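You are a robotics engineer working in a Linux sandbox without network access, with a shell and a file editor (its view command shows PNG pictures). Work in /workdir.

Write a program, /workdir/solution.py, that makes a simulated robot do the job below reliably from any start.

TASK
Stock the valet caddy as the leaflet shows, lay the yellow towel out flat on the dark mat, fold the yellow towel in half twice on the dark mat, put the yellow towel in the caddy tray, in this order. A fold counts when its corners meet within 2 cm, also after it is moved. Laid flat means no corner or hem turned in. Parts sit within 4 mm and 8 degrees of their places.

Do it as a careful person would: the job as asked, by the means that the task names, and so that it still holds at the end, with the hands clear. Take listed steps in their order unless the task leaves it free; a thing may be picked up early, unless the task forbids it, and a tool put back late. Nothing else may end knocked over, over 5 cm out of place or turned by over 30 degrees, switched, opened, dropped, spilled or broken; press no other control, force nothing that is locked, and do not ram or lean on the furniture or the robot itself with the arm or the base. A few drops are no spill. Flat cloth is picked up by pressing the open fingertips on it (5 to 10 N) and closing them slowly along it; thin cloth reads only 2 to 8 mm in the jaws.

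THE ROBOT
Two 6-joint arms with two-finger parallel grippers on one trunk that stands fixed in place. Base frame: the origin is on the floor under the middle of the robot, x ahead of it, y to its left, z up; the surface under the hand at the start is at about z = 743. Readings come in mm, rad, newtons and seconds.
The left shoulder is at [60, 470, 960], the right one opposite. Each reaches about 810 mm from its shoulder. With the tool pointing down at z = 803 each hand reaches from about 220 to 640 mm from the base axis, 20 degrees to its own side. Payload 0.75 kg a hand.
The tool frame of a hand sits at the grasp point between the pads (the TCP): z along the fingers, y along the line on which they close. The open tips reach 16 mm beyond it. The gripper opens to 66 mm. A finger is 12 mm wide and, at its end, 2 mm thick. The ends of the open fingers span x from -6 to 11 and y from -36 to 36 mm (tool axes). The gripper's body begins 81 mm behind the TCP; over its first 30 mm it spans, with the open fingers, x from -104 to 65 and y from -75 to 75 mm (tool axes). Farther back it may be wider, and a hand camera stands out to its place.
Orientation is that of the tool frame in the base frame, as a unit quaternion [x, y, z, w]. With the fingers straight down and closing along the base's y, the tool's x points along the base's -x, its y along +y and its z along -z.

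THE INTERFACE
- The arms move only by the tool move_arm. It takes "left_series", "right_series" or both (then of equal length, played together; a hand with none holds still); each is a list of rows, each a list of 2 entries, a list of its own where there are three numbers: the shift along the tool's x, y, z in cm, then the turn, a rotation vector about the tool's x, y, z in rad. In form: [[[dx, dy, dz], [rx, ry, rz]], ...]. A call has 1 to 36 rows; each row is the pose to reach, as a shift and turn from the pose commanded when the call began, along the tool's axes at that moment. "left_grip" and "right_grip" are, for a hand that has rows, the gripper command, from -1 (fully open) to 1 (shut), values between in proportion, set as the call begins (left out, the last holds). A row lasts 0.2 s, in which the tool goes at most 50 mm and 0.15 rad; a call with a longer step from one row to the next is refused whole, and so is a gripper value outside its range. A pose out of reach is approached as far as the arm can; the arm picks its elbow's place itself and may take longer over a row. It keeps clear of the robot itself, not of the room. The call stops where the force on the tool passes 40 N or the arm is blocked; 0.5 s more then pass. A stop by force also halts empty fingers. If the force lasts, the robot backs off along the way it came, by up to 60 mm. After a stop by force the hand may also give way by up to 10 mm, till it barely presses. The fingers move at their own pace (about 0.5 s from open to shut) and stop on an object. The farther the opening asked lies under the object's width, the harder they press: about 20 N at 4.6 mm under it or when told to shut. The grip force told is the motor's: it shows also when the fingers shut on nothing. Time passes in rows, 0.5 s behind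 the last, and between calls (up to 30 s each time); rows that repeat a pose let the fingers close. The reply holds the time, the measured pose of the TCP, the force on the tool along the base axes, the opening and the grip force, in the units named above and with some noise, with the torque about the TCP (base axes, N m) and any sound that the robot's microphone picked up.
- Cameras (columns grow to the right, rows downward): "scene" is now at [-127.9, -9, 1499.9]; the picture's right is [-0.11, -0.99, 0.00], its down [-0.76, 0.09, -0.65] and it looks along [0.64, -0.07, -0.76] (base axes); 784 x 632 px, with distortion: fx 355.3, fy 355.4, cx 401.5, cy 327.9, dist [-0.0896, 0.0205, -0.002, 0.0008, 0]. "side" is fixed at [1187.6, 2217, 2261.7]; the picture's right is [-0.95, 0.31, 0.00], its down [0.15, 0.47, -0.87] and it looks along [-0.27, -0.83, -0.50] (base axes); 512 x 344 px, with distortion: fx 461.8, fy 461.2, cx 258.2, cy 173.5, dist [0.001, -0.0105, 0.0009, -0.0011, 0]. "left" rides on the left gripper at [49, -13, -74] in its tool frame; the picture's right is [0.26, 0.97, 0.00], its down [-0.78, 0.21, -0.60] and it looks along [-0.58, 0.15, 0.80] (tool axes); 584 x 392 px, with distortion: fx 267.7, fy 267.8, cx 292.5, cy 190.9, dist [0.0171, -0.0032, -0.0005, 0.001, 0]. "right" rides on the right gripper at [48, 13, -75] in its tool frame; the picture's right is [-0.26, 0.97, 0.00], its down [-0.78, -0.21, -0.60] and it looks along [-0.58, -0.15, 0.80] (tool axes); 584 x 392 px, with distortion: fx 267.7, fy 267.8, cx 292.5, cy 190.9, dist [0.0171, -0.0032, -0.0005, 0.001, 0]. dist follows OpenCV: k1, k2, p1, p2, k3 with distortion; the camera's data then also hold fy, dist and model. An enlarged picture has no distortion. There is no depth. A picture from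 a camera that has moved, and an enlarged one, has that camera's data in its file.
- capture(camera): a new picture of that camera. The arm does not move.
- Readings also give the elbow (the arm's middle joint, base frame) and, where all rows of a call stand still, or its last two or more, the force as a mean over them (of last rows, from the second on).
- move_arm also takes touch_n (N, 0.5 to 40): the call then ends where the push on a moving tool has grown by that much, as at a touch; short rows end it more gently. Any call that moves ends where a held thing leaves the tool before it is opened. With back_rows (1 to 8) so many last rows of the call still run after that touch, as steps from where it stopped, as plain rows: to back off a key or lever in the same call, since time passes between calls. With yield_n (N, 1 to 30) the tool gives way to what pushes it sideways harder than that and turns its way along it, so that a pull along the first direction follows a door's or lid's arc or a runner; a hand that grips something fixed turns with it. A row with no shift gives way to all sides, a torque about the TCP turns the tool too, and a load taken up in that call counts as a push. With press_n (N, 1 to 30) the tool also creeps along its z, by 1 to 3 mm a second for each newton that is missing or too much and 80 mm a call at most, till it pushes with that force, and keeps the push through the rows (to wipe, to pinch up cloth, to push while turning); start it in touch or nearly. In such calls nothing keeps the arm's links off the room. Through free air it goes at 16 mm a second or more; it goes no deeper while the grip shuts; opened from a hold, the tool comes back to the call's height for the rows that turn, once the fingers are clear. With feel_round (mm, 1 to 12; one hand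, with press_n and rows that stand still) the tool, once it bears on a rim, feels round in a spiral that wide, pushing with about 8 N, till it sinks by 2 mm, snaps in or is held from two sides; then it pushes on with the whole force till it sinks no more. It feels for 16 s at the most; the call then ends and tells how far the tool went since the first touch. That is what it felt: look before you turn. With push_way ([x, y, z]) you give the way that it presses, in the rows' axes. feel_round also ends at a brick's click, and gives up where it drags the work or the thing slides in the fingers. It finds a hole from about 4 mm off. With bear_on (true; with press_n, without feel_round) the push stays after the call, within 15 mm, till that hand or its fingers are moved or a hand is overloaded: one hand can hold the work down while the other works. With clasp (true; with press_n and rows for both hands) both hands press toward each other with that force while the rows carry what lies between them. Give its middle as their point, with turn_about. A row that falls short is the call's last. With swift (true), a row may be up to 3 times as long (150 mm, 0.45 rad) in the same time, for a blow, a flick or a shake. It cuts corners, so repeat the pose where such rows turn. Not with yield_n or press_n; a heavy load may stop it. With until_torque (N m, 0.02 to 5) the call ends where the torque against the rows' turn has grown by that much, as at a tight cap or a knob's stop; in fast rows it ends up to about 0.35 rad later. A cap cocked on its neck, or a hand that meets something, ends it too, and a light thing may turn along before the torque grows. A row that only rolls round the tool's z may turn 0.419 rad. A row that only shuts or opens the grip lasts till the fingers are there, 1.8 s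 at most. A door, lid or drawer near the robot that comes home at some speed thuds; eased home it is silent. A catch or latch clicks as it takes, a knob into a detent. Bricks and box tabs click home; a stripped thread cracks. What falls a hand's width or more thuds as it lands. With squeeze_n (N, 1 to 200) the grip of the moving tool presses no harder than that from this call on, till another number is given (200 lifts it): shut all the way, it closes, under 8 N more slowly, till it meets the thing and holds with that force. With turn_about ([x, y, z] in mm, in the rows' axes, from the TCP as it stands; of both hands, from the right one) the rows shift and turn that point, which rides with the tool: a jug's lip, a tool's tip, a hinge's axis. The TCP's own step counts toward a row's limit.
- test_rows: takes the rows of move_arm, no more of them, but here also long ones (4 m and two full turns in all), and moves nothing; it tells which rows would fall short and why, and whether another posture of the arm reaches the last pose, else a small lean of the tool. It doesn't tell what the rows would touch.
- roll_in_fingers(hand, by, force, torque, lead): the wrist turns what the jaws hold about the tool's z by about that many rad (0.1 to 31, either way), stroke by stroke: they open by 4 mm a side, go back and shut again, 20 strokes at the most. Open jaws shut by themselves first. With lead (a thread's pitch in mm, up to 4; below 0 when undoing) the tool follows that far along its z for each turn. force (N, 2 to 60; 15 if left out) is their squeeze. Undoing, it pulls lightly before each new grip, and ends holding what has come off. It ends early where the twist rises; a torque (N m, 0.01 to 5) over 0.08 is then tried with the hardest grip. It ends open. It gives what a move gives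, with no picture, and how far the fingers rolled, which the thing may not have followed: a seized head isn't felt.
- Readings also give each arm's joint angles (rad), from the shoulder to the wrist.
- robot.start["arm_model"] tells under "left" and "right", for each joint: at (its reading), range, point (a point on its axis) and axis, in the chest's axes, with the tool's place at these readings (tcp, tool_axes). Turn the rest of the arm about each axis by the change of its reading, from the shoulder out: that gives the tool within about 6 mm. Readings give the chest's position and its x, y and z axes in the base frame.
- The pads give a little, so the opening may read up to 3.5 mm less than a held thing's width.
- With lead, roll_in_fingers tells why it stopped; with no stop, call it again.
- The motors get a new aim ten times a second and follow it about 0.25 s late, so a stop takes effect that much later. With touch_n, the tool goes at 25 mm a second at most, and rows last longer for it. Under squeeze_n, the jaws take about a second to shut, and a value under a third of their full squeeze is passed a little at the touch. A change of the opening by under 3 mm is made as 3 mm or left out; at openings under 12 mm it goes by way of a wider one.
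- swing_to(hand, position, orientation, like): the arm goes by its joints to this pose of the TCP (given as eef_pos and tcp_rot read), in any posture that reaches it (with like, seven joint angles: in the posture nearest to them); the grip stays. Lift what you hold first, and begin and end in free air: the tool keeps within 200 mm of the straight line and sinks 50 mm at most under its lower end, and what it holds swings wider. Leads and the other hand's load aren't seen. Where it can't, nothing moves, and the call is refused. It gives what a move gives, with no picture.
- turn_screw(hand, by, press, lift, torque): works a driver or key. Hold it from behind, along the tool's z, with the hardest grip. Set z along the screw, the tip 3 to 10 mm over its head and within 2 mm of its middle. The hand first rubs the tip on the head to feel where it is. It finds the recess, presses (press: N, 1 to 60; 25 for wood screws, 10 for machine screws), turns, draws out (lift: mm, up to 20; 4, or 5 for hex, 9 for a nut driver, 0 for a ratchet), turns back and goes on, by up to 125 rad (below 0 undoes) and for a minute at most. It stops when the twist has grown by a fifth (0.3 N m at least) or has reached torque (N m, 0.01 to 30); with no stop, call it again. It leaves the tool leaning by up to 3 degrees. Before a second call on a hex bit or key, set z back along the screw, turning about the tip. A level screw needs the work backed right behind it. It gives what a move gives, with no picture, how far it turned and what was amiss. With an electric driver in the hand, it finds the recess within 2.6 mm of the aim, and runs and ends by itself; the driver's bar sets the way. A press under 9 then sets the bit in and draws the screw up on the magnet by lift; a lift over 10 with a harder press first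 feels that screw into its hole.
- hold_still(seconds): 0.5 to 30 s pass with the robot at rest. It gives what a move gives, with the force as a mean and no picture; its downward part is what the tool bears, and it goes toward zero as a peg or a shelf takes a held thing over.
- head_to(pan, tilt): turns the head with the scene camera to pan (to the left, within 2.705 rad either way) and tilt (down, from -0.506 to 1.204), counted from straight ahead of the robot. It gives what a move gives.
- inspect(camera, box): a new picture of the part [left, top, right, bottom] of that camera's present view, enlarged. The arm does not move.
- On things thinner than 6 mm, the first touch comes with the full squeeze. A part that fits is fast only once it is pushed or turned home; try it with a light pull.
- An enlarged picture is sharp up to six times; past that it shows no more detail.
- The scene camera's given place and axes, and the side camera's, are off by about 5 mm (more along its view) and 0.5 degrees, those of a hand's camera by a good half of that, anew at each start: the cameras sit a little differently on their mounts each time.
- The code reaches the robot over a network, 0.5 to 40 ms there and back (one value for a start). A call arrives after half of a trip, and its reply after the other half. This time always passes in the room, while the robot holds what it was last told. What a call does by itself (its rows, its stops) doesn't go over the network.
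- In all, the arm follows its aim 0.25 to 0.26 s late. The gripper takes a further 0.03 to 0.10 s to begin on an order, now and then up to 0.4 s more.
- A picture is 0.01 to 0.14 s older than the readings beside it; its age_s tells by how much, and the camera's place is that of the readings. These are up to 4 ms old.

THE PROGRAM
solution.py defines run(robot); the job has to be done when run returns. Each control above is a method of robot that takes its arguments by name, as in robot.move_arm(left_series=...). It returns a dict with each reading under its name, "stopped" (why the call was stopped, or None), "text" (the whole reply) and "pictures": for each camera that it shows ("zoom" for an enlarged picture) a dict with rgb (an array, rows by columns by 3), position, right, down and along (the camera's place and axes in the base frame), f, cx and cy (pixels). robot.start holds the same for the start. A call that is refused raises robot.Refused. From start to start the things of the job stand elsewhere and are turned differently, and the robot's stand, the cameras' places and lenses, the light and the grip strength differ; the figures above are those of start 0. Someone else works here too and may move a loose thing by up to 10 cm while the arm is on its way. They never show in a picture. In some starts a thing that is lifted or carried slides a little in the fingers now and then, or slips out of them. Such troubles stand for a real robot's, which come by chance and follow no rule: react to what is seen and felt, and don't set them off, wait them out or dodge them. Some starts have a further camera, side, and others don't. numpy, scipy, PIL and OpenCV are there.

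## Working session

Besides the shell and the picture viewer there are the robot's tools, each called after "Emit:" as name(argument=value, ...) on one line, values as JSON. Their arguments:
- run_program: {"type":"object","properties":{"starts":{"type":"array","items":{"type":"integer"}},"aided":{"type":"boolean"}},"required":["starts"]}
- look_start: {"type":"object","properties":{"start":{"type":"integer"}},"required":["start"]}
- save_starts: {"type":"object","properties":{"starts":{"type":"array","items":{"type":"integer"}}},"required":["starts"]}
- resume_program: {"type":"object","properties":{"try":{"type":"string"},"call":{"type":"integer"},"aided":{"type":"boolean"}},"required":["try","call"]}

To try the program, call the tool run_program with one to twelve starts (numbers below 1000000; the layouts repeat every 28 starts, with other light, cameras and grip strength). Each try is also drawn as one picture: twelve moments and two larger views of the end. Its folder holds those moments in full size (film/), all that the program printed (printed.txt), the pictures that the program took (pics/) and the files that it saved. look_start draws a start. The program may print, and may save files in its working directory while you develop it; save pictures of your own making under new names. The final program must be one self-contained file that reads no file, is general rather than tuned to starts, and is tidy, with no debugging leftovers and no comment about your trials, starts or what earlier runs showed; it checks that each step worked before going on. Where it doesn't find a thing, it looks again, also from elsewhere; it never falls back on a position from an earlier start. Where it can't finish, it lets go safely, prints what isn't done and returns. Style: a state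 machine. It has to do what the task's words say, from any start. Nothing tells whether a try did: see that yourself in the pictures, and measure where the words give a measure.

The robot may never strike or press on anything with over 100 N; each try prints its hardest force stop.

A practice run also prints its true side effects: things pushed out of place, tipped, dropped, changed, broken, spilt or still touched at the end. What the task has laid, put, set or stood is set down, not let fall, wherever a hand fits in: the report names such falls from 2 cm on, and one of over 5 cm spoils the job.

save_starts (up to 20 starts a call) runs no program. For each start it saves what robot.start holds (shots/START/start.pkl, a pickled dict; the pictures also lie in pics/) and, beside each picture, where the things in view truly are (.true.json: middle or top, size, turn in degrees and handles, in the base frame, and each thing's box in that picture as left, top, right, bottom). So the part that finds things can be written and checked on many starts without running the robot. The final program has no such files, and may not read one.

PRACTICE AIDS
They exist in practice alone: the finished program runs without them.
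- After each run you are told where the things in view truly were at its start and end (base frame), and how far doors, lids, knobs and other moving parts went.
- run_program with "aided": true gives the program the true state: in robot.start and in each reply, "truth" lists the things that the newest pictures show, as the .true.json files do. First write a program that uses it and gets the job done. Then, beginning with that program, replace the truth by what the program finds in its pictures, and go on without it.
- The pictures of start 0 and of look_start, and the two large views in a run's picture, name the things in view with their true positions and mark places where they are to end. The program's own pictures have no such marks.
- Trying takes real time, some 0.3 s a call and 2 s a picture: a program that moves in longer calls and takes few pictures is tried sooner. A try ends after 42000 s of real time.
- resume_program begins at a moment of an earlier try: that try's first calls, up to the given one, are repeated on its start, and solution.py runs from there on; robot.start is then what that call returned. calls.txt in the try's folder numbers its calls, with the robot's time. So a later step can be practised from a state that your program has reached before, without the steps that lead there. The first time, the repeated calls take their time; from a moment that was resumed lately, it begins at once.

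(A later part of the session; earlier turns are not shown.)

View /workdir/view/a.png

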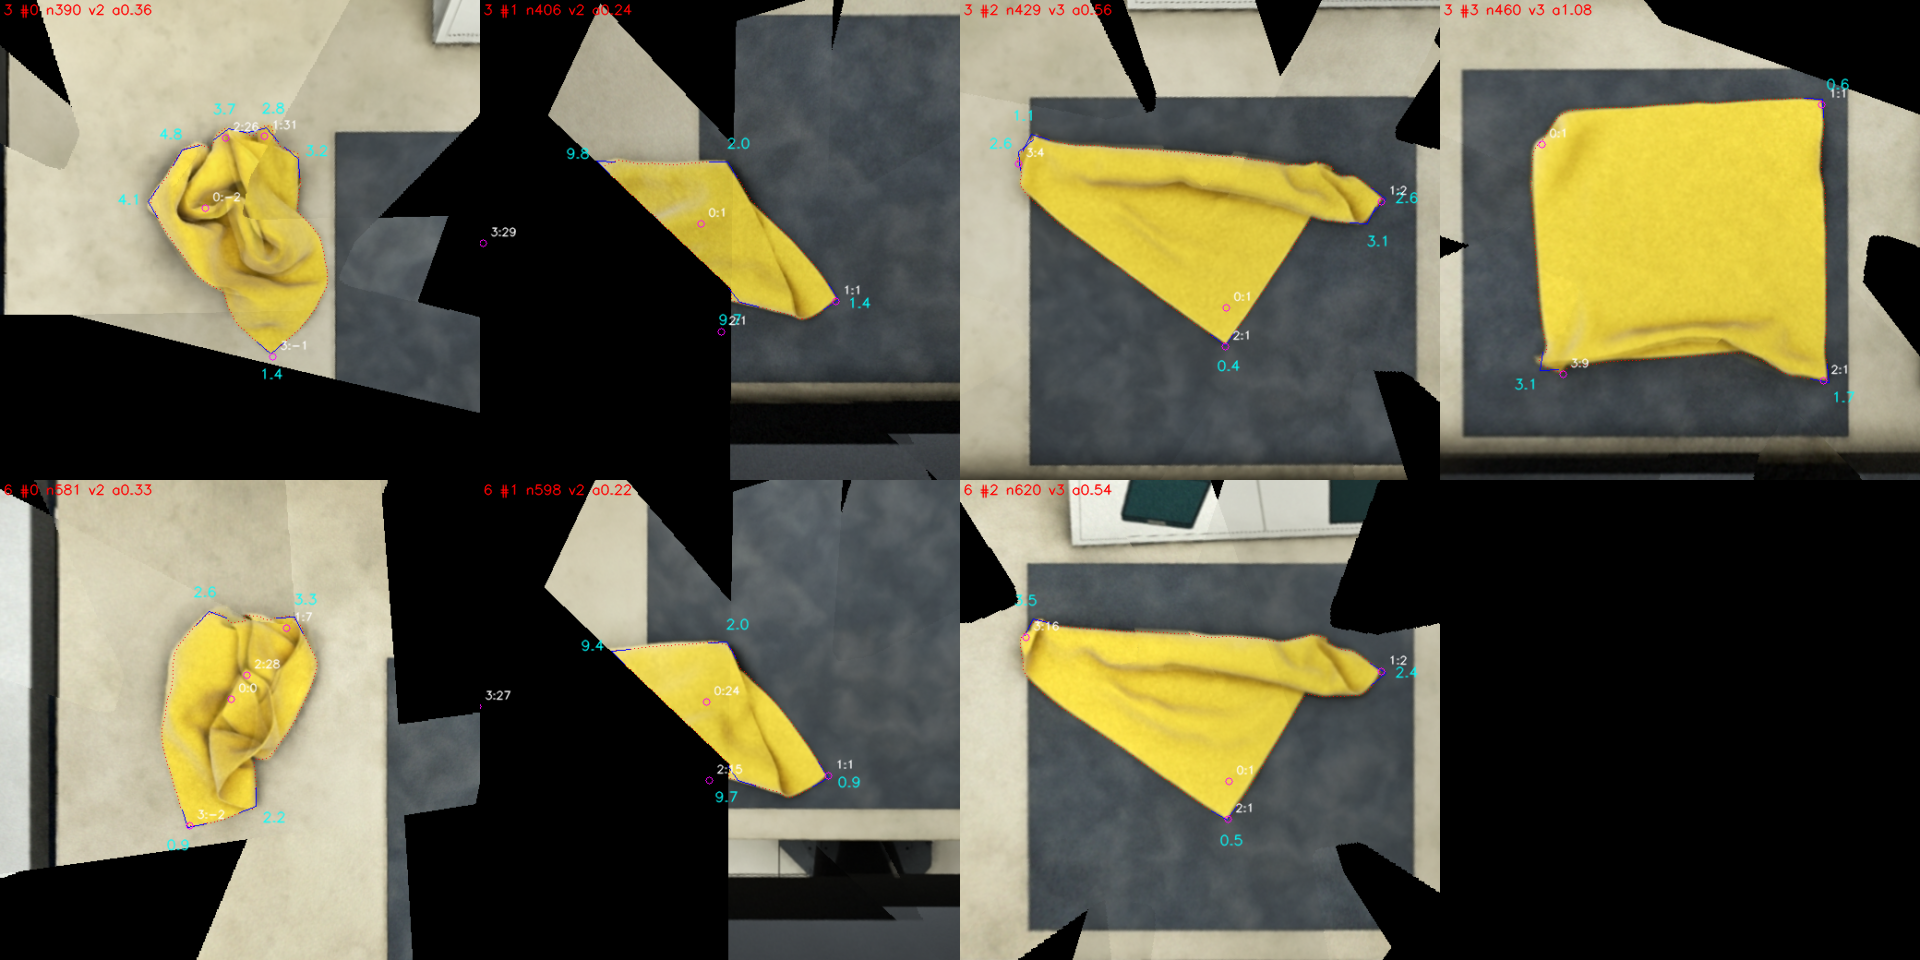

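```bash
cd /workdir && ls && wc -l src/* exp/* dev/*.py && cat src/00_head.py src/10_geometry.py src/20_arm.py
```

```text
dev
exp
pics
runs
shots
solution.py
src
start0
view
    28 src/00_head.py
   169 src/10_geometry.py
   302 src/20_arm.py
   140 src/30_calibration.py
   270 src/40_kit.py
   224 src/50_handling.py
   136 src/60_towel.py
    72 src/70_cloth.py
   197 src/80_stock.py
    12 exp/base.py
    21 exp/c1.py
    67 exp/c2.py
    29 exp/cl.py
    37 exp/e1.py
    81 exp/e2.py
    69 exp/e2b.py
    13 exp/e3.py
    10 exp/e4.py
     4 exp/e5.py
    11 exp/stock.py
    61 dev/align.py
    10 dev/build.py
    68 dev/common.py
    58 dev/design.py
     9 dev/edit.py
    67 dev/explib.py
    40 dev/fing.py
    24 dev/fitcal.py
    22 dev/fric.py
    69 dev/hooks.py
    25 dev/lag.py
     8 dev/lag2.py
    27 dev/lib.py
     9 dev/plot.py
    15 dev/show.py
    13 dev/stiff.py
     8 dev/t_black.py
    18 dev/t_cal.py
    22 dev/t_kit.py
     7 dev/v1.py
     4 dev/v2.py
    11 dev/v3.py
    25 dev/vheld.py
    17 dev/vhover.py
    31 dev/vout.py
  2560 total
"""Stocks the valet caddy, then spreads, folds and stows the yellow towel."""
import itertools
import math
from collections import Counter
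from dataclasses import dataclass, field, replace
from enum import Enum, auto

import cv2
import numpy as np
from scipy import ndimage
from scipy.optimize import least_squares, linear_sum_assignment
from scipy.spatial.transform import Rotation

# Lengths are in mm and angles in rad, in the robot's base frame unless noted.
UP = np.array([0.0, 0.0, 1.0])
MAT_Z = 743.0
BENCH_Z = 740.0
MAT_HALF = np.array([200.0, 210.0])
DECK_X, DECK_Z = 170.0, 835.0       # front edge and top of the robot's own deck
TIP = 16.0                          # the fingertips reach this far beyond the TCP
FULL_OPENING = 66.0
TRAVEL_Z = 1010.0                   # a held bottle clears the standing ones


class Trouble(Exception):
    """A step did not work out; the state machine decides what to do about it."""


# ---------------------------------------------------------------- geometry

def turned(vector):
    """The rotation matrix of a rotation vector."""
    return cv2.Rodrigues(np.asarray(vector, float))[0]


def turn_of(matrix):
    """The rotation vector of a rotation matrix."""
    return Rotation.from_matrix(matrix).as_rotvec()


def length(vector):
    return np.linalg.norm(vector, axis=-1)


def unit(vector):
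    vector = np.asarray(vector, float)
    return vector / (length(vector)[..., None] + 1e-9)


def wrap(angle):
    return (angle + math.pi) % (2 * math.pi) - math.pi


def bearing(vector):
    return math.atan2(vector[1], vector[0])


def heading(angle):
    return np.stack([np.cos(angle), np.sin(angle)], -1)


def across(vector):
    """A plane vector turned a quarter turn to the left."""
    vector = np.asarray(vector, float)
    return np.stack([-vector[..., 1], vector[..., 0]], -1)


def at(xy, z):
    """Plane points raised to the height z."""
    xy = np.asarray(xy, float)[..., :2]
    return np.concatenate([xy, np.broadcast_to(z, xy.shape[:-1])[..., None]], -1)


@dataclass
class Frame:
    """A position and heading on the bench."""
    origin: np.ndarray
    yaw: float

    def world(self, local):
        local = np.asarray(local, float)
        x = heading(self.yaw)
        return self.origin + local[..., :1] * x + local[..., 1:2] * across(x)

    def local(self, world):
        x = heading(self.yaw)
        offset = np.asarray(world, float)[..., :2] - self.origin
        return np.stack([offset @ x, offset @ across(x)], -1)


@dataclass
class Place:
    """A tool pose: the TCP, the heading the hand camera looks in when the fingers point
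    down, and the lean of the fingers from the vertical (direction times angle)."""
    point: np.ndarray
    yaw: float
    lean: np.ndarray = field(default_factory=lambda: np.zeros(2))

    @property
    def axes(self):
        tilt = turned([self.lean[1], -self.lean[0], 0.0])
        return tilt @ turned(self.yaw * UP) @ np.diag([-1.0, 1.0, -1.0])

    @property
    def tip(self):
        return self.point + TIP * self.axes[:, 2]

    def world(self, local):
        return self.point + np.asarray(local, float) @ self.axes.T

    def local(self, world):
        return (np.asarray(world, float) - self.point) @ self.axes

    def shifted(self, shift):
        return replace(self, point=self.point + shift)

    def at_height(self, z):
        return replace(self, point=at(self.point, z))

    def with_tip(self, tip):
        return self.shifted(tip - self.tip)

    def toward(self, other, share):
        return Place(self.point + share * (other.point - self.point),
                     self.yaw + share * (other.yaw - self.yaw),
                     self.lean + share * (other.lean - self.lean))


class View:
    """A picture with the place and lens of the camera that took it."""

    def __init__(self, picture):
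        self.rgb = np.ascontiguousarray(picture["rgb"])
        self.origin = np.array(picture["position"], float)
        u, _, v = np.linalg.svd(np.array([picture["right"], picture["down"], picture["along"]]))
        self.axes = (u @ v).T
        self.lens = np.array([[picture["f"], 0, picture["cx"]],
                              [0, picture.get("fy", picture["f"]), picture["cy"]], [0, 0, 1.0]])
        self.distortion = np.array(picture.get("dist", np.zeros(5)), float)
        self.size = np.array(self.rgb.shape[1::-1])
        self.free = np.ones(self.rgb.shape[:2], bool)       # not hidden by the fingers

    def project(self, points):
        local = (np.asarray(points, float) - self.origin) @ self.axes
        depth = np.maximum(local[..., 2], 1e-3)
        x, y = local[..., 0] / depth, local[..., 1] / depth
        square = np.minimum(x * x + y * y, 4.0)
        k1, k2, p1, p2, k3 = self.distortion
        gain = 1 + square * (k1 + square * (k2 + square * k3))
        x, y = np.clip(x, -9, 9), np.clip(y, -9, 9)
        u = x * gain + 2 * p1 * x * y + p2 * (square + 2 * x * x)
        v = y * gain + 2 * p2 * x * y + p1 * (square + 2 * y * y)
        return np.stack([u, v], -1) * self.lens.diagonal()[:2] + self.lens[:2, 2]

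    def sight(self, pixels):
        """The directions of pixels in the camera's own axes."""
        pixels = np.asarray(pixels, float)
        flat = cv2.undistortPoints(pixels.reshape(-1, 1, 2), self.lens, self.distortion)
        return at(flat.reshape(pixels.shape), 1.0)

    def on_level(self, pixels, z):
        rays = self.sight(pixels) @ self.axes.T
        return self.origin + rays * ((z - self.origin[2]) / np.minimum(rays[..., 2:], -1e-3))

    def sample(self, image, points, outside=0.0):
        return pick(image, self.project(points), outside)

    def sees(self, points):
        return self.sample(self.free.astype(np.float32), points) > 0.99


def pick(image, pixels, outside=0.0):
    """The values of an image at fractional pixels."""
    image = np.asarray(image, np.float32)
    flat = np.asarray(pixels, np.float32).reshape(-1, 2)
    count = len(flat)
    grid = np.resize(flat, (count // 1024 + 1, 1024, 2)) if count else np.zeros((1, 1, 2), np.float32)
    values = cv2.remap(image, grid, None, cv2.INTER_LINEAR, borderValue=(outside,) * 4)
    return values.reshape(-1, *image.shape[2:])[:count].reshape(pixels.shape[:-1] + image.shape[2:])


def blurred(image, sigma):
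    return cv2.GaussianBlur(np.asarray(image, np.float32), (0, 0), sigma)


def disc(radius):
    return cv2.getStructuringElement(cv2.MORPH_ELLIPSE, (2 * int(radius) + 1,) * 2)


def grown(mask, radius):
    return cv2.dilate(mask.astype(np.uint8), disc(radius)) > 0


def shrunk(mask, radius):
    return cv2.erode(mask.astype(np.uint8), disc(radius)) > 0


# ---------------------------------------------------------------- the arms

class Arm:
    """One arm's kinematics, with its calibrated joint offsets and its joints' friction."""

    JOINTS = [0, 1, 3, 4, 5, 6]
    LAG_RISING = np.array([3.0, 10.0, 8.0, 3.0, 2.0, 4.0]) / 1000
    LAG_FALLING = np.array([-3.0, -25.0, -6.0, -3.0, -9.0, -4.0]) / 1000
    LOWEST = np.array([-2.0, -1.2, 0.55, -1.5, 0.2, -2.9])
    HIGHEST = np.array([2.0, 1.15, 2.7, 1.5, 2.1, 2.9])

    def __init__(self, name, start):
        model, chest = start["arm_model"][name], np.array(start["chest position"])
        self.name = name
        self.side = 1.0 if name == "left" else -1.0
        self.home = np.array(model["at"])[self.JOINTS]
        self.home_axes = unit(np.array(model["axis"])[self.JOINTS])
        self.home_points = np.array(model["point"])[self.JOINTS] + chest
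        self.home_tcp = np.array(model["tcp"]) + chest
        self.home_tool = Rotation.from_matrix(np.array(model["tool_axes"]).T).as_matrix()
        self.shoulder = self.home_points[1]
        self.offsets = np.zeros(6)      # true joint angles less the readings
        self.mount = np.zeros(6)        # the camera's shift and turn on its mount
        self.lag = np.zeros(6)          # commanded joint angles less the readings
        self.gains = np.ones(3)         # the camera's white balance
        self.load = None                # the part that the fingers hold
        self.read(start)
        self.eye_point = self.eye(View(start["pictures"][name]))[0]

    def read(self, reply):
        rough = np.array(reply[self.name + "_joint angles"])[self.JOINTS]
        self.told_point = np.array(reply[self.name + "_eef_pos"])
        self.told_axes = Rotation.from_quat(reply[self.name + "_tcp_rot"]).as_matrix()
        self.joints = self.refine(self.told_point, self.told_axes, rough)[0]
        self.width = reply[self.name + "_width"]
        self.force = np.array(reply[self.name + "_contact_force"])

    def forward(self, joints):
        """The TCP, the tool's axes and the Jacobian at these joint angles."""
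        turn, shift = np.eye(3), np.zeros(3)
        axes, points = [], []
        for axis, point, angle in zip(self.home_axes, self.home_points, joints - self.home):
            axes.append(turn @ axis)
            points.append(turn @ point + shift)
            turn = turn @ turned(axis * angle)
            shift = points[-1] - turn @ point
        tcp = turn @ self.home_tcp + shift
        jacobian = np.hstack([np.cross(axes, tcp - np.array(points)), axes]).T
        return tcp, turn @ self.home_tool, jacobian

    def refine(self, point, axes, joints):
        for _ in range(20):
            tcp, tool, jacobian = self.forward(joints)
            error = np.r_[point - tcp, turn_of(axes @ tool.T)]
            if length(error[:3]) < 0.05 and length(error[3:]) < 2e-4:
                return joints, True
            step = np.linalg.lstsq(jacobian, error, rcond=None)[0]
            joints = joints + step * min(1.0, 0.5 / np.abs(step).max())
        return joints, False

    def azimuth(self, point):
        return bearing(point[:2] - self.shoulder[:2])

    def solve(self, place, slack=0.0):
        """The joint readings that truly put the tool at a place; None if it is out of reach."""
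        axes = place.axes
        wrist = place.point - length(self.home_tcp - self.home_points[4]) * axes[:, 2]
        if length(wrist - self.shoulder) > length(np.diff(self.home_points[[1, 2, 4]], axis=0)).sum():
            return None
        azimuth = self.azimuth(wrist)
        seed = np.array([-self.side * azimuth, 0.3, 1.3, 0.0, 1.2, self.side * (place.yaw - azimuth)])
        joints, found = self.refine(place.point, axes, seed)
        joints = joints - self.offsets
        within = np.all(joints > self.LOWEST - slack) and np.all(joints < self.HIGHEST + slack)
        return joints if found and within else None

    def reaches(self, *places):
        return all(self.solve(place) is not None for place in places)

    @property
    def place(self):
        """Where the tool truly is."""
        tcp, axes, _ = self.forward(self.joints + self.offsets)
        lean = unit(axes[:2, 2]) * math.acos(np.clip(-axes[2, 2], -1, 1))
        upright = turned([-lean[1], lean[0], 0.0]) @ axes
        near = self.side * (self.joints[5] + self.joints[3] - self.joints[0])
        return Place(tcp, near + wrap(bearing(-upright[:, 0]) - near), lean)

    def lag_after(self, lag, step):
        """The friction's lag once the joints have been asked to turn by a step."""
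        share = np.clip(np.abs(step) / 0.003, 0, 1)
        falling = self.LAG_FALLING.copy()
        falling[1] *= length(self.told_point[:2] - self.shoulder[:2]) / 330
        return lag + share * (np.where(step > 0, self.LAG_RISING, falling) - lag)

    def camera(self, joints, eye, offsets, mount):
        """The true origin and axes of the hand camera; eye is its told place on the tool."""
        tcp, axes, _ = self.forward(joints + offsets)
        return tcp + axes @ (eye[0] + mount[:3]), axes @ turned(mount[3:]) @ eye[1]

    def eye(self, view):
        return self.told_axes.T @ (view.origin - self.told_point), self.told_axes.T @ view.axes

    def finger_outlines(self):
        """For each finger, points in the tool's axes whose hull encloses it."""
        half = self.width / 2
        shape = np.array([[x, y, z] for z, xs, ys in FINGER_SECTIONS for x in xs for y in ys])
        return [(shape + [0, half, 0]) * [1, side, 1] for side in (1, -1)]

    def leaning(self, point, yaw=None, most=0.7, spare=12.0):
        """The most upright place, leaning away from the shoulder, that reaches a point."""
        way = unit(point[:2] - self.shoulder[:2])
        for angle in np.arange(0.0, most + 0.01, 0.05):
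            place = Place(np.array(point, float), bearing(way) if yaw is None else yaw, way * angle)
            if self.reaches(place.shifted(at(way * spare, spare))):
                return place
        raise Trouble(f"the {self.name} hand does not reach {np.round(point)}")

    def aimed(self, target, distance, yaw, lean):
        """The place from which the camera sees a target just beyond the open fingertips."""
        axes = Place(target, yaw, lean).axes
        return Place(target - axes @ (self.eye_point + distance * SIGHT_LINE), yaw, lean)

    def viewpoints(self, target, distance, lowest):
        """Places from which to look down on a target, the best first and each from another side."""
        azimuth, found = self.azimuth(target), []
        for roll in (0.0, 0.8, -0.8, 1.6, -1.6, 2.4, -2.4):
            for outward in np.arange(0.0, 0.9, 0.1):
                lean = outward * heading(azimuth) - 0.3 * heading(azimuth + roll)
                place = self.aimed(target, distance, azimuth + roll, lean)
                if place.point[2] > lowest and self.reaches(place, self.aimed(target, distance, azimuth + roll, 0.9 * lean)):
                    found.append((outward + 0.05 * abs(place.yaw - self.place.yaw), place))
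                    break
        return [place for _, place in sorted(found, key=lambda pair: pair[0])]

    def within_reach(self, place):
        """A place in free air, leaning further outward if that is needed to reach it."""
        way = unit(place.point[:2] - self.shoulder[:2])
        for angle in np.arange(0.0, 1.2, 0.05):
            leant = replace(place, lean=place.lean + way * angle)
            if self.reaches(leant, leant.shifted(at(way * 8, 0.0))):
                return leant
        raise Trouble(f"the {self.name} hand does not reach {np.round(place.point)}")


SIGHT_LINE = np.array([-0.32, 0.0, 0.947])      # in the tool's axes
# A finger's cross sections in the tool's axes: z, its extent in x, and in y beyond the pad.
FINGER_SECTIONS = [(17.0, (-5.0, 7.0), (0.0, 3.0)),
                   (-14.0, (-8.0, 15.0), (0.0, 14.0)),
                   (-36.0, (-11.0, 17.0), (0.0, 38.0)),
                   (-70.0, (-16.0, 15.0), (0.0, 36.0))]


class Rig:
    """The robot's controls in terms of true places."""

    def __init__(self, robot):
        self.robot = robot
        self.left, self.right = self.arms = [Arm(name, robot.start) for name in ("left", "right")]

    def other(self, arm):
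        return self.right if arm is self.left else self.left

    def _read(self, reply):
        for arm in self.arms:
            arm.read(reply)
        return reply

    def wait(self, seconds):
        self._read(self.robot.hold_still(seconds=seconds))

    @staticmethod
    def _steps(paths, speed):
        """The paths cut into rows, with the same number of rows for each arm."""
        steps = {arm: [] for arm in paths}
        starts = {arm: arm.place for arm in paths}
        for goals in zip(*paths.values()):
            goals = dict(zip(paths, goals))
            count = max(max(length(goal.point - starts[arm].point),
                            330 * length(turn_of(goal.axes @ starts[arm].axes.T)),
                            330 * abs(goal.yaw - starts[arm].yaw))
                        for arm, goal in goals.items()) / (0.2 * speed)
            count = max(1, math.ceil(count))
            for arm, goal in goals.items():
                steps[arm] += [starts[arm].toward(goal, (i + 1) / count) for i in range(count)]
            starts = goals
        return steps

    def move(self, paths, speed=200.0, opening=None, pause=0, **options):
        """Takes each arm through its places (mm a second); returns why it stopped, or None."""
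        paths = {arm: path if isinstance(path, list) else [path] for arm, path in paths.items()}
        plans = {}
        for arm, steps in self._steps(paths, speed).items():
            plans[arm] = [arm.solve(step, slack=0.1) for step in steps + steps[-1:] * pause]
            if any(joints is None for joints in plans[arm]):
                raise Trouble(f"a way is out of the {arm.name} hand's reach")
        count = len(next(iter(plans.values())))
        for first in range(0, count, 36):
            call = dict(options)
            lags = {}
            for arm, plan in plans.items():
                call[arm.name + "_series"], lags[arm] = self._rows(arm, plan[first:first + 36])
            stopped = self._call(call, plans, opening)
            for arm, lag in lags.items():
                arm.lag = lag * (0.0 if stopped else 1.0)
            if stopped:
                return stopped
        return None

    @staticmethod
    def _rows(arm, plan):
        """Rows that lead the joints by their friction's lag, and the lag at their end."""
        origin, axes, _ = arm.forward(arm.joints + arm.lag)
        rows, lag, last = [], arm.lag, arm.joints
        shift, turn = np.zeros(3), np.eye(3)
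        for joints in plan:
            lag, last = arm.lag_after(lag, joints - last), joints
            tcp, tool, _ = arm.forward(joints + lag)
            step, swing = axes.T @ (tcp - origin) - shift, turn_of(turn.T @ axes.T @ tool)
            share = 1 / max(1.0, length(step) / 49, length(swing) / 0.147)
            shift, turn = shift + share * step, turn @ turned(share * swing)
            rows.append([(shift / 10).tolist(), turn_of(turn).tolist()])
        return rows, lag

    def _call(self, call, arms, opening):
        if opening is not None:
            for arm in arms:
                call[arm.name + "_grip"] = float(np.clip(1 - 2 * opening / FULL_OPENING, -1, 1))
        try:
            reply = self._read(self.robot.move_arm(**call))
        except self.robot.Refused as refusal:
            raise Trouble(f"a move was refused: {refusal}") from None
        return reply["stopped"] or ("out of reach" if "out of reach" in reply["text"] else None)

    def allows(self, arm, place):
        """Whether the robot lets a hand go straight to a place, which may be near its own deck."""
        origin, axes, _ = arm.forward(arm.joints + arm.lag)
        tcp, tool, _ = arm.forward(arm.solve(place))
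        row = [(axes.T @ (tcp - origin) / 10).tolist(), turn_of(axes.T @ tool).tolist()]
        return "fall short" not in self.robot.test_rows(**{arm.name + "_series": [row]})["text"]

    def stay(self, arms, rows=1, opening=None, **options):
        """Rows that stand still, to work the fingers or to press."""
        call = {arm.name + "_series": [[[0, 0, 0], [0, 0, 0]]] * rows for arm in arms}
        return self._call({**call, **options}, arms, opening)

    def go(self, paths, **options):
        """A move that has to reach its end."""
        stopped = self.move(paths, **options)
        if stopped:
            raise Trouble(f"a move ended early: {stopped}")

    def settle(self, arm, goal, spot=np.zeros(3), within=1.0, tries=3):
        """Corrects sideways until a spot that rides with the tool stands where the goal has it."""
        for _ in range(tries):
            here = arm.place
            miss = (goal.world(spot) - here.world(spot))[:2]
            trace('  settle', miss, here.point[2] - goal.point[2], length(here.lean - goal.lean) * 1000)  # dev
            if length(miss) < within:
                return
            self.go({arm: here.shifted(at(0.8 * miss, -0.7))}, pause=3)

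    def travel(self, arm, goal, height=TRAVEL_Z, **options):
        """Goes up, over and down to a place."""
        here = arm.place
        path = [goal]
        if goal.point[2] < height - 5:
            path.insert(0, arm.within_reach(goal.at_height(height)))
        if here.point[2] < height - 15:
            path.insert(0, arm.within_reach(here.at_height(height)))
        self.go({arm: path}, **options)

    def rest(self, arm):
        """Draws a hand back to its own side, out of the other's way."""
        goal = Place(at(arm.shoulder[:2] + [270.0, 0.0], TRAVEL_Z + 40), 0.0)
        if length(arm.place.point - goal.point) > 60:
            self.travel(arm, goal)

    def _true_view(self, arm, picture):
        view = View(picture)
        view.rgb = cv2.transform(view.rgb, np.diag(arm.gains))
        view.joints, view.eye = arm.joints, arm.eye(view)
        view.origin, view.axes = arm.camera(arm.joints, view.eye, arm.offsets, arm.mount)
        hidden = np.zeros(view.free.shape, np.uint8)
        for outline in arm.finger_outlines():
            pixels = view.project(arm.place.world(outline)).clip(-5000, 5000)
            cv2.fillConvexPoly(hidden, cv2.convexHull(pixels.round().astype(np.int32)), 1)
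        view.free = ~grown(hidden, 0.02 * view.lens[0, 0])
        return view

    def look(self, arm):
        return self._true_view(arm, self.robot.capture(camera=arm.name)["pictures"][arm.name])

    def enlarge(self, arm, view, points, margin=0.0):
        """An enlarged picture of the part of a present view that holds the points."""
        pixels = view.project(points).reshape(-1, 2)
        low = np.clip(pixels.min(0) - margin, 0, view.size - 12)
        high = np.clip(pixels.max(0) + margin, low + 10, view.size - 1)
        reply = self.robot.inspect(camera=arm.name, box=[int(v) for v in (*low, *high)])
        return self._true_view(arm, reply["pictures"]["zoom"])
```

```bash
cd /workdir && cat src/30_calibration.py src/40_kit.py
```

```text
# ---------------------------------------------------------------- calibration on the mat

def mat_edge_pixels(view):
    """Pixels where dark grey meets the bench's beige, each with a step to its light side."""
    colour = blurred(view.rgb, 1.2)
    light = colour.mean(2)
    slope = np.dstack(np.gradient(light)[::-1])
    steep = length(slope)
    rows, columns = np.nonzero((steep > 0.07 * light + 2) & view.free)
    pixels, normal = np.c_[columns, rows].astype(float), unit(slope[rows, columns])
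    before, here, after = (pick(steep, pixels + k * normal) for k in (-1, 0, 1))
    crest = (here > before) & (here >= after)
    pixels += normal * ((before - after) / np.minimum(2 * (before - 2 * here + after), -1e-3))[:, None]
    for reach in (4, 6):
        dark, bright = pick(colour, pixels - reach * normal), pick(colour, pixels + reach * normal) + 1
        ratio = dark / bright
        crest &= (ratio.mean(1) > 0.2) & (ratio.mean(1) < 0.62)
        crest &= (ratio[:, 2] > 1.08 * ratio[:, 0]) & (ratio[:, 2] < 1.9 * ratio[:, 0])
        crest &= (ratio[:, 1] > 0.97 * ratio[:, 0]) & (ratio[:, 1] < ratio[:, 2])
        crest &= bright[:, 0] > 0.9 * bright[:, 2]
    return pixels[crest], normal[crest]


def mat_edge_points(view):
    """Those pixels laid on the mat's level, with their outward normals there."""
    pixels, normal = mat_edge_pixels(view)
    if len(pixels) == 0:
        return pixels, pixels, pixels
    points = view.on_level(pixels, MAT_Z)
    along = unit((view.on_level(pixels + across(normal), MAT_Z) - points)[:, :2])
    near = length(points - view.origin) < 3.0 * (view.origin[2] - MAT_Z)
    return pixels[near], points[near, :2], across(along)[near]


def rough_mat(views):
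    """The mat's middle by a vote of the edges seen; None if too little of it shows."""
    found = [mat_edge_points(view)[1:] for view in views]
    points, normals = (np.vstack(part) for part in zip(*found))
    middle = []
    for axis, (low, high) in enumerate([(DECK_X + 130, 700), (-350, 350)]):
        square = np.abs(normals[:, axis]) > 0.9
        votes = points[square, axis] - np.sign(normals[square, axis]) * MAT_HALF[axis]
        counts, bins = np.histogram(votes, np.arange(low, high, 5.0))
        counts = ndimage.gaussian_filter1d(counts.astype(float), 5, mode="constant") * 12
        if counts.max() < 40:
            return None
        middle.append(bins[counts.argmax()])
    return Frame(np.array(middle), 0.0)


def calibrate(rig, mat, shots):
    """Fits both arms' joint offsets and camera mounts, and the mat's place, to the mat's
    edges in the shots (pairs of arm and view). Returns the mat and the misfit in pixels."""
    spread = np.r_[np.tile([.015, .015, .02, .05, .05, .05, 3, 3, 4, .005, .005, .005], 2), 200, 200, .1]
    guess = np.r_[np.zeros(24), mat.origin, mat.yaw]
    sides = np.array([[1.0, 0.0], [0.0, 1.0], [-1.0, 0.0], [0.0, -1.0]])

    def unpack(values, arm):
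        part = values[12 * rig.arms.index(arm):][:12]
        return part[:6], part[6:], Frame(values[24:26], values[26])

    def misfits(values, matches):
        errors = []
        for (arm, view), (sights, side) in zip(shots, matches):
            offsets, mount, frame = unpack(values, arm)
            origin, axes = arm.camera(view.joints, view.eye, offsets, mount)
            outward = frame.world(sides) - frame.origin
            facing = ((origin[:2] - frame.world(sides * MAT_HALF)) * outward).sum(1) > 0
            edges = at(frame.world(sides * MAT_HALF), np.where(facing, BENCH_Z, MAT_Z))
            planes = unit(np.cross(at(across(outward), 0.0), edges - origin)) @ axes
            errors.append((sights * planes[side]).sum(1) * view.lens[0, 0])
        return np.concatenate(errors)

    values = guess.copy()
    for gate, scale in ((110, 20.0), (50, 6.0), (18, 2.0), (6, 0.6)):
        matches = []
        for arm, view in shots:
            offsets, mount, frame = unpack(values, arm)
            view.origin, view.axes = arm.camera(view.joints, view.eye, offsets, mount)
            pixels, points, normals = mat_edge_points(view)
            local = frame.local(points)
            fit = frame.local(frame.origin + normals) @ sides.T
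            side = fit.argmax(1)
            beyond = ((local - (sides * MAT_HALF)[side]) * sides[side]).sum(1)
            keep = (fit.max(1, initial=0) > 0.9) & (np.abs(beyond) < gate)
            keep &= np.all(np.abs(local) < MAT_HALF + gate, 1)
            sights = unit(view.sight(pixels[keep])) if keep.any() else np.zeros((0, 3))
            matches.append((sights[::3], side[keep][::3]))

        def cost(trial):
            errors = misfits(trial, matches) / scale
            return np.r_[0.4 * np.sign(errors) * np.sqrt(np.log1p(errors ** 2)), (trial - guess) / spread]

        values = least_squares(cost, values, x_scale=spread, max_nfev=15).x
    for arm in rig.arms:
        arm.offsets, arm.mount, mat = unpack(values, arm)
    seen = {arm: sum(len(side) for (own, _), (_, side) in zip(shots, matches) if own is arm)
            for arm in rig.arms}
    if min(seen.values()) < 200:
        return mat, math.inf
    return mat, float(np.median(np.abs(misfits(values, matches))))


BENCH_TINT = np.array([1.03, 1.0, 0.87])


def balance_white(arm, mat, views):
    """Sets a camera's gains so that the bench around the mat shows in its true tint."""
    around = plan_grid(-MAT_HALF - 30, MAT_HALF + 31, 5.0).reshape(-1, 2)
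    points = at(mat.world(around[(np.abs(around) - MAT_HALF).max(1) > 12]), BENCH_Z)
    colours = np.vstack([view.sample(view.rgb, points[view.sees(points)]) for view in views])
    colours = colours[(colours.max(1) < 250) & (colours[:, 1] > np.percentile(colours[:, 1], 30))]
    gains = BENCH_TINT / np.median(colours / colours[:, 1:2], 0)
    arm.gains = arm.gains * gains / gains.min()
    trace('gains', arm.name, arm.gains)  # dev


# Looks at the mat for the left hand, mirrored for the right: the bearing off the mat as seen
# from the shoulder, the distance, the height, the roll, and the lean outward and to the left.
SURVEY = [(-0.2, 590, 1060, 2.0, 0.4, 0.0), (-0.1, 460, 1040, 0.5, -0.1, -0.3),
          (-0.1, 460, 990, 0.5, -0.4, 0.3), (-0.1, 590, 980, -0.1, 0.7, 0.0),
          (0.3, 320, 1060, -0.5, 0.5, -0.5), (0.5, 410, 980, -1.6, -0.2, -0.2),
          (0.4, 410, 980, -2.0, 0.2, -0.1), (0.2, 350, 1040, -2.6, 0.8, 0.3)]


def survey(rig, arm, middle, stretch=1.0):
    """Looks at the mat from many sides; returns pairs of arm and view."""
    shots = []
    for swing, distance, z, roll, outward, sideways in SURVEY:
        azimuth = arm.azimuth(middle) + arm.side * swing
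        way = heading(azimuth)
        place = Place(at(arm.shoulder[:2] + stretch * distance * way, z), azimuth + arm.side * roll,
                      outward * way + arm.side * sideways * across(way))
        if arm.reaches(place):
            rig.go({arm: place}, opening=FULL_OPENING, pause=2)
            shots.append((arm, rig.look(arm)))
    rig.rest(arm)
    return shots


# ---------------------------------------------------------------- seeing the kit

@dataclass(frozen=True)
class Shape:
    """A turned part: its size, and the height above its foot at which it is gripped."""
    height: float
    radius: float
    top_radius: float
    shoulder: float
    cap: float
    grip: float


BOTTLE = Shape(height=120.0, radius=21.0, top_radius=12.3, shoulder=88.0, cap=16.0, grip=76.0)
STICK = Shape(height=85.0, radius=12.0, top_radius=12.0, shoulder=85.0, cap=0.0, grip=65.0)


@dataclass(frozen=True)
class Part:
    name: str
    shape: Shape
    colour: str


PARTS = [Part("glass cleaner bottle", BOTTLE, "blue"), Part("wax bottle", BOTTLE, "orange"),
         Part("wheel cleaner bottle", BOTTLE, "red"), Part("touch-up paint stick", STICK, "black"),
         Part("lacquer stick", STICK, "white"), Part("door seal stick", STICK, "green"),
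         Part("lock oil stick", STICK, "purple")]
# Hue and its tolerance in degrees, and the least saturation.
HUES = {"red": (0, 11, 0.5), "orange": (22, 10, 0.55), "yellow": (47, 14, 0.36), "green": (127, 28, 0.25),
        "teal": (188, 14, 0.25), "blue": (220, 14, 0.5), "purple": (270, 22, 0.22)}

# The caddy in its own frame: a block with holes, and the tray toward -y.
BLOCK_Z, HOLE_Z, TRAY_Z = 780.0, 748.0, 744.0
BLOCK = np.array([[-102.0, 42.0], [102.0, 42.0], [102.0, 161.0], [-102.0, 161.0]])
TRAY_MIDDLE, TRAY_HALF = np.array([0.0, -59.0]), 96.0
HOLES = {BOTTLE: np.array([[x, 126.5] for x in (-68.0, 0.0, 68.0)]),
         STICK: np.array([[x, 67.5] for x in (-76.5, -25.5, 25.5, 76.5)])}
HOLE_PLAY = 2.0


def ramp(value, low, high):
    return np.clip((value - low) / (high - low), 0, 1)


def likeness(rgb, colour):
    """How much each pixel looks like a colour, from 0 to 1."""
    hue, saturation, value = cv2.split(cv2.cvtColor(blurred(rgb, 0.8) / 255, cv2.COLOR_RGB2HSV))
    light = np.percentile(value, 85)
    if colour == "white":
        return ramp(saturation, 0.13, 0.07) * ramp(value, 0.85 * light, 1.12 * light)
    if colour == "black":
        return ramp(value / (blurred(value, 20) + 0.03), 0.85, 0.55) * ramp(saturation * value, 0.1, 0.06)
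    middle, tolerance, least = HUES[colour]
    return (ramp(np.abs((hue - middle + 180) % 360 - 180), 1.2 * tolerance, 0.8 * tolerance)
            * ramp(saturation, 0.85 * least, 1.15 * least) * ramp(value, 0.08, 0.16))


def plan_grid(low, high, step):
    """Points on the bench, indexed by x and then by y."""
    return np.dstack(np.meshgrid(*(np.arange(a, b, step) for a, b in zip(low, high)), indexing="ij"))


def ring(radius, count=32):
    """A circle as short edge segments."""
    angles = np.linspace(0, 2 * math.pi, count, endpoint=False)
    return radius * heading(angles[:, None] + [0.0, 0.02])


def line(start, end, count=10):
    shares = np.linspace(0.05, 0.95, count)[:, None] + [0.0, 0.01]
    return start + shares[..., None] * (end - start)


def fit_edges(view, model, spans, colour=None):
    """The values, each within its span, at which the model's edge segments best meet edges
    in the picture, and the contrast along them there. With a colour, each segment has a third
    point, on the side where that colour is to be."""
    spans = np.array(spans, float)
    values = np.zeros(len(spans))
    steps = np.linspace(-1, 1, {2: 61, 3: 21, 4: 11}[len(spans)])
    trials = np.array(list(itertools.product(steps, repeat=len(spans))), np.float32)
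    like = likeness(view.rgb, colour) if colour else None
    for share in (1.0, 0.25, 0.08):
        segments = model(values)
        seen = view.sees(segments[:, 0])
        if seen.sum() < 12:
            return values, 0.0
        pixels = view.project(segments[seen])
        normals = across(unit(pixels[:, 1] - pixels[:, 0]))
        shifts = np.array([((view.project(model(values + change)[seen, 0]) - pixels[:, 0]) * normals).sum(1)
                           for change in np.diag(share * spans)], np.float32)
        reach = math.ceil(np.abs(shifts).sum(0).max()) + 8
        spots = pixels[:, :1] + np.arange(-reach, reach, 0.25)[:, None] * normals[:, None]

        def slope(image, width):
            return ndimage.gaussian_filter1d(pick(image, spots), 4 * width, axis=1, order=1) * 10 * width

        light = ndimage.gaussian_filter1d(pick(view.rgb, spots).mean(2), 16, axis=1)
        strength = np.sqrt(np.tanh(2 * length(slope(view.rgb, 1.0)) / (light + 25)) / 2)
        if colour:
            inward = np.sign(((pixels[:, 2] - pixels[:, 0]) * normals).sum(1))
            strength *= 1 + 0.8 * np.clip(1.5 * inward[:, None] * slope(like, 1.5), -1, 0.4)
        strength *= pick(view.free, spots) > 0.99
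        stride = 4 * (steps[1] - steps[0]) * np.abs(shifts).mean(1).max()
        strength = ndimage.maximum_filter1d(strength, 1 + 2 * int(stride / 2), axis=1)
        scores = strength[np.arange(len(pixels)), np.rint((trials @ shifts + reach) * 4).astype(int)]
        best = (scores.mean(1) - 0.01 * ((values / spans + share * trials) ** 2).sum(1)).argmax()
        values = values + share * spans * trials[best]
    return values, float(scores[best].mean() ** 2)


def part_edges(shape, foot, axis, eye):
    """The edges by which a part with this foot and axis shows to an eye, each with a point on
    the side of the body's colour, or its own start where that is neither side."""
    side = unit(np.cross(axis, eye - foot))
    plane = np.array([side, np.cross(axis, side)])      # its second axis points away from the eye
    rim, sole = ring(shape.top_radius) @ plane, ring(shape.radius - 0.3)[19:30] @ plane
    far, near = foot + shape.height * axis + rim[:17], foot + (shape.height - shape.cap) * axis + rim[19:30]
    edges = [(far, far[:, :1] - (shape.cap == 0) * 0.5 * rim[:17, :1]),
             (near, near[:, :1] - (shape.cap > 0) * 5 * axis),
             (foot + axis + sole, foot + 9 * axis + sole[:, :1])]
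    tangent = math.asin(min(shape.radius / max((foot - eye) @ plane[1], 1.0), 0.9))
    for angle in (-tangent, math.pi + tangent):
        outward = shape.radius * heading(angle) @ plane
        flank = line(foot + outward + 0.1 * shape.shoulder * axis, foot + outward + shape.shoulder * axis, 14)
        edges.append((flank, flank[:, :1] - 0.5 * outward))
    return np.concatenate([np.concatenate(pair, 1) for pair in edges])


def find_parts(views, parts, low, high, level=BENCH_Z):
    """Where the parts stand within a rectangle, and how sure each is (0 to 1)."""
    step = 3.0
    grid = plan_grid(np.subtract(low, 40), np.add(high, 40), step)
    totals, weights = ({part: np.zeros(grid.shape[:2]) for part in parts} for _ in range(2))

    def mean_over(image, radius, inner=None):
        offsets = length(plan_grid([-36, -36], [37, 37], step))
        kernel = ((offsets <= radius) & (offsets >= (inner or 0))).astype(np.float32)
        return cv2.filter2D(image, -1, kernel / kernel.sum())

    for view in views:
        for part in parts:
            shape = part.shape
            body = likeness(view.rgb, part.colour) * view.free
            top = likeness(view.rgb, "white") * view.free if shape is BOTTLE else body
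            high_up, lower = (at(grid, level + z) for z in (shape.height, 0.85 * shape.shoulder))
            face, rim = view.sample(top, high_up), shape.top_radius
            score = mean_over(face, rim - 3) - 1.1 * mean_over(face, rim + 9, rim + 3)
            if shape is BOTTLE:
                score = np.minimum(score + 0.3, 2 * mean_over(view.sample(body, lower), shape.radius - 2))
            elif part.colour == "black":
                column = [view.sample(body, at(grid, level + z)) for z in (12, 52, 68)]
                flank = sum(mean_over(face, rim - 4) - 0.8 * mean_over(face, rim + 12, rim + 4)
                            for face in column) / len(column)
                score = flank + 0.3 * score
            elif part.colour == "white":
                capped = sum(likeness(view.rgb, other.colour) for other in PARTS if other.shape is BOTTLE)
                score = score - 3 * mean_over(view.sample(capped, high_up), rim + 7)
            weight = mean_over(view.sample(view.free, high_up), rim + 6) > 0.97
            weight = weight * ramp(-unit(high_up - view.origin)[..., 2], 0.45, 0.75)
            totals[part] += weight * np.maximum(score, 0)
            weights[part] += weight
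    found = {}
    for part in parts:
        scores = totals[part] / (weights[part] + 0.3)
        best = np.unravel_index(scores.argmax(), scores.shape)
        found[part] = grid[best], float(scores[best])
    return found


def measure_standing(view, part, foot):
    """The foot of an upright part, refined on its edges; None if they do not show."""
    shift, contrast = fit_edges(
        view, lambda shift: part_edges(part.shape, foot + at(shift, 0.0), UP, view.origin), [18, 18], part.colour)
    return foot + at(shift, 0.0) if contrast > 0.22 else None


def find_caddy(views, low, high):
    """The caddy's frame within a rectangle of the bench, and how sure it is (0 to 1)."""
    step = 4.0
    grid = plan_grid(np.subtract(low, 200), np.add(high, 200), step)
    points = at(grid, BLOCK_Z)
    votes, counts = np.zeros(grid.shape[:2]), np.zeros(grid.shape[:2])
    for view in views:
        value = view.rgb.max(2)
        teal = likeness(view.rgb, "teal")
        if teal.sum() > 300:
            teal = teal * (value > 0.62 * np.percentile(value[teal > 0.5], 70))
        seen = view.sees(points) & (unit(points - view.origin)[..., 2] < -0.5)
        votes += seen * (2 * view.sample(teal, points) - 1)
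        counts += seen
    evidence = (votes / np.maximum(counts, 1)).astype(np.float32)
    around, best = plan_grid([-208, -208], [209, 209], step), (0.0, None)
    for yaw in np.arange(-math.pi, math.pi, 0.06):
        local = Frame(np.zeros(2), yaw).local(around)
        beyond = (np.abs(local) - BLOCK[2]).max(-1)
        pattern = np.where(beyond < 0, np.where(local[..., 1] > BLOCK[0, 1], 1.0, 0.25), -1.0 * (beyond < 20))
        for shape, holes in HOLES.items():
            pattern[length(local[..., None, :] - holes).min(-1) < shape.radius] = -2.0
        scores = cv2.filter2D(evidence, -1, (pattern / np.abs(pattern).sum()).astype(np.float32))
        if scores.max() > best[0]:
            best = float(scores.max()), Frame(grid[np.unravel_index(scores.argmax(), scores.shape)], yaw)
    return best[1], best[0]


def measure_caddy(view, caddy, filled=()):
    """The caddy's frame, refined on the block's outline and its empty holes; None if they do
    not show."""
    edges = [line(BLOCK[i - 1], BLOCK[i], 10) for i in range(4)]
    for shape, holes in HOLES.items():
        edges += [hole + ring(shape.radius + HOLE_PLAY, 20) for hole in holes
                  if not any(length(hole - other) < 1 for other in filled)]
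    edges = np.concatenate(edges)

    def moved(values):
        block = Frame(caddy.world(BLOCK.mean(0)) + values[:2], caddy.yaw + values[2])
        return Frame(block.world(-BLOCK.mean(0)), block.yaw)

    values, contrast = fit_edges(view, lambda values: at(moved(values).world(edges), BLOCK_Z), [8, 8, 0.06])
    trace('caddy contrast', contrast)  # dev
    return moved(values) if contrast > 0.25 else None


def caddy_drawings(view):
    """The corner pixels of dark four-sided drawings on white paper, the squarest first."""
    colour = blurred(view.rgb, 0.7)
    value, chroma = colour.max(2), np.ptp(colour, axis=2)
    paper = (chroma < 0.16 * value) & (value > 0.7 * np.percentile(value[view.free], 90))
    found = []
    for contour in cv2.findContours(paper.astype(np.uint8), cv2.RETR_LIST, cv2.CHAIN_APPROX_NONE)[0]:
        area, hull = cv2.contourArea(contour), cv2.convexHull(contour)
        if area < 0.003 * view.lens[0, 0] ** 2 or len(hull) < 4:
            continue
        corners = cv2.approxPolyN(hull.astype(np.float32), 4).reshape(-1, 2)
        inside = cv2.fillConvexPoly(np.zeros(paper.shape, np.uint8), hull, 1) > 0
        red, green, blue = np.median(colour[inside], 0)
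        filling = area / (cv2.contourArea(corners) + 1)
        if (len(corners) == 4 and filling > 0.88 and view.free[inside].all()
                and min(green, blue) > 1.2 * red and paper[inside].mean() < 0.3):
            found.append((filling, corners))
    return [corners for _, corners in sorted(found, key=lambda pair: -pair[0])]


def read_drawing(view, corners):
    """Each part's hole as a drawing of the caddy from above shows it; None if it does not."""
    if cv2.contourArea(corners, oriented=True) > 0:
        corners = corners[::-1]
    outline = np.float32([[-102, -161], [102, -161], [102, 161], [-102, 161]])
    patch = plan_grid([-1, -1], [1.01, 1.01], 0.1).reshape(-1, 2)
    patch = patch[length(patch) <= 1]
    maps = {part: likeness(view.rgb, part.colour) for part in PARTS}
    maps[PARTS[4]] = ramp(view.rgb.min(2) / np.percentile(view.rgb.min(2), 90), 0.45, 0.65)
    for turn in range(4):
        warp = cv2.getPerspectiveTransform(outline, np.roll(corners, turn, 0).astype(np.float32))
        layout, clear = {}, True
        for shape, holes in HOLES.items():
            parts = [part for part in PARTS if part.shape is shape]
            spots = cv2.perspectiveTransform(holes[:, None] + (shape.radius + 8) * patch, warp)
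            shares = np.array([pick(maps[part], spots).mean(1) * (part.colour != "black") for part in parts])
            trace('shares', turn, shares)  # dev
            for row, column in zip(*linear_sum_assignment(-shares)):
                layout[parts[row]] = holes[column]
                rivals = np.delete(shares[row], column).max()
                clear &= parts[row].colour == "black" or shares[row, column] > 0.03 + 2 * rivals
        if clear:
            return layout
    return None
```

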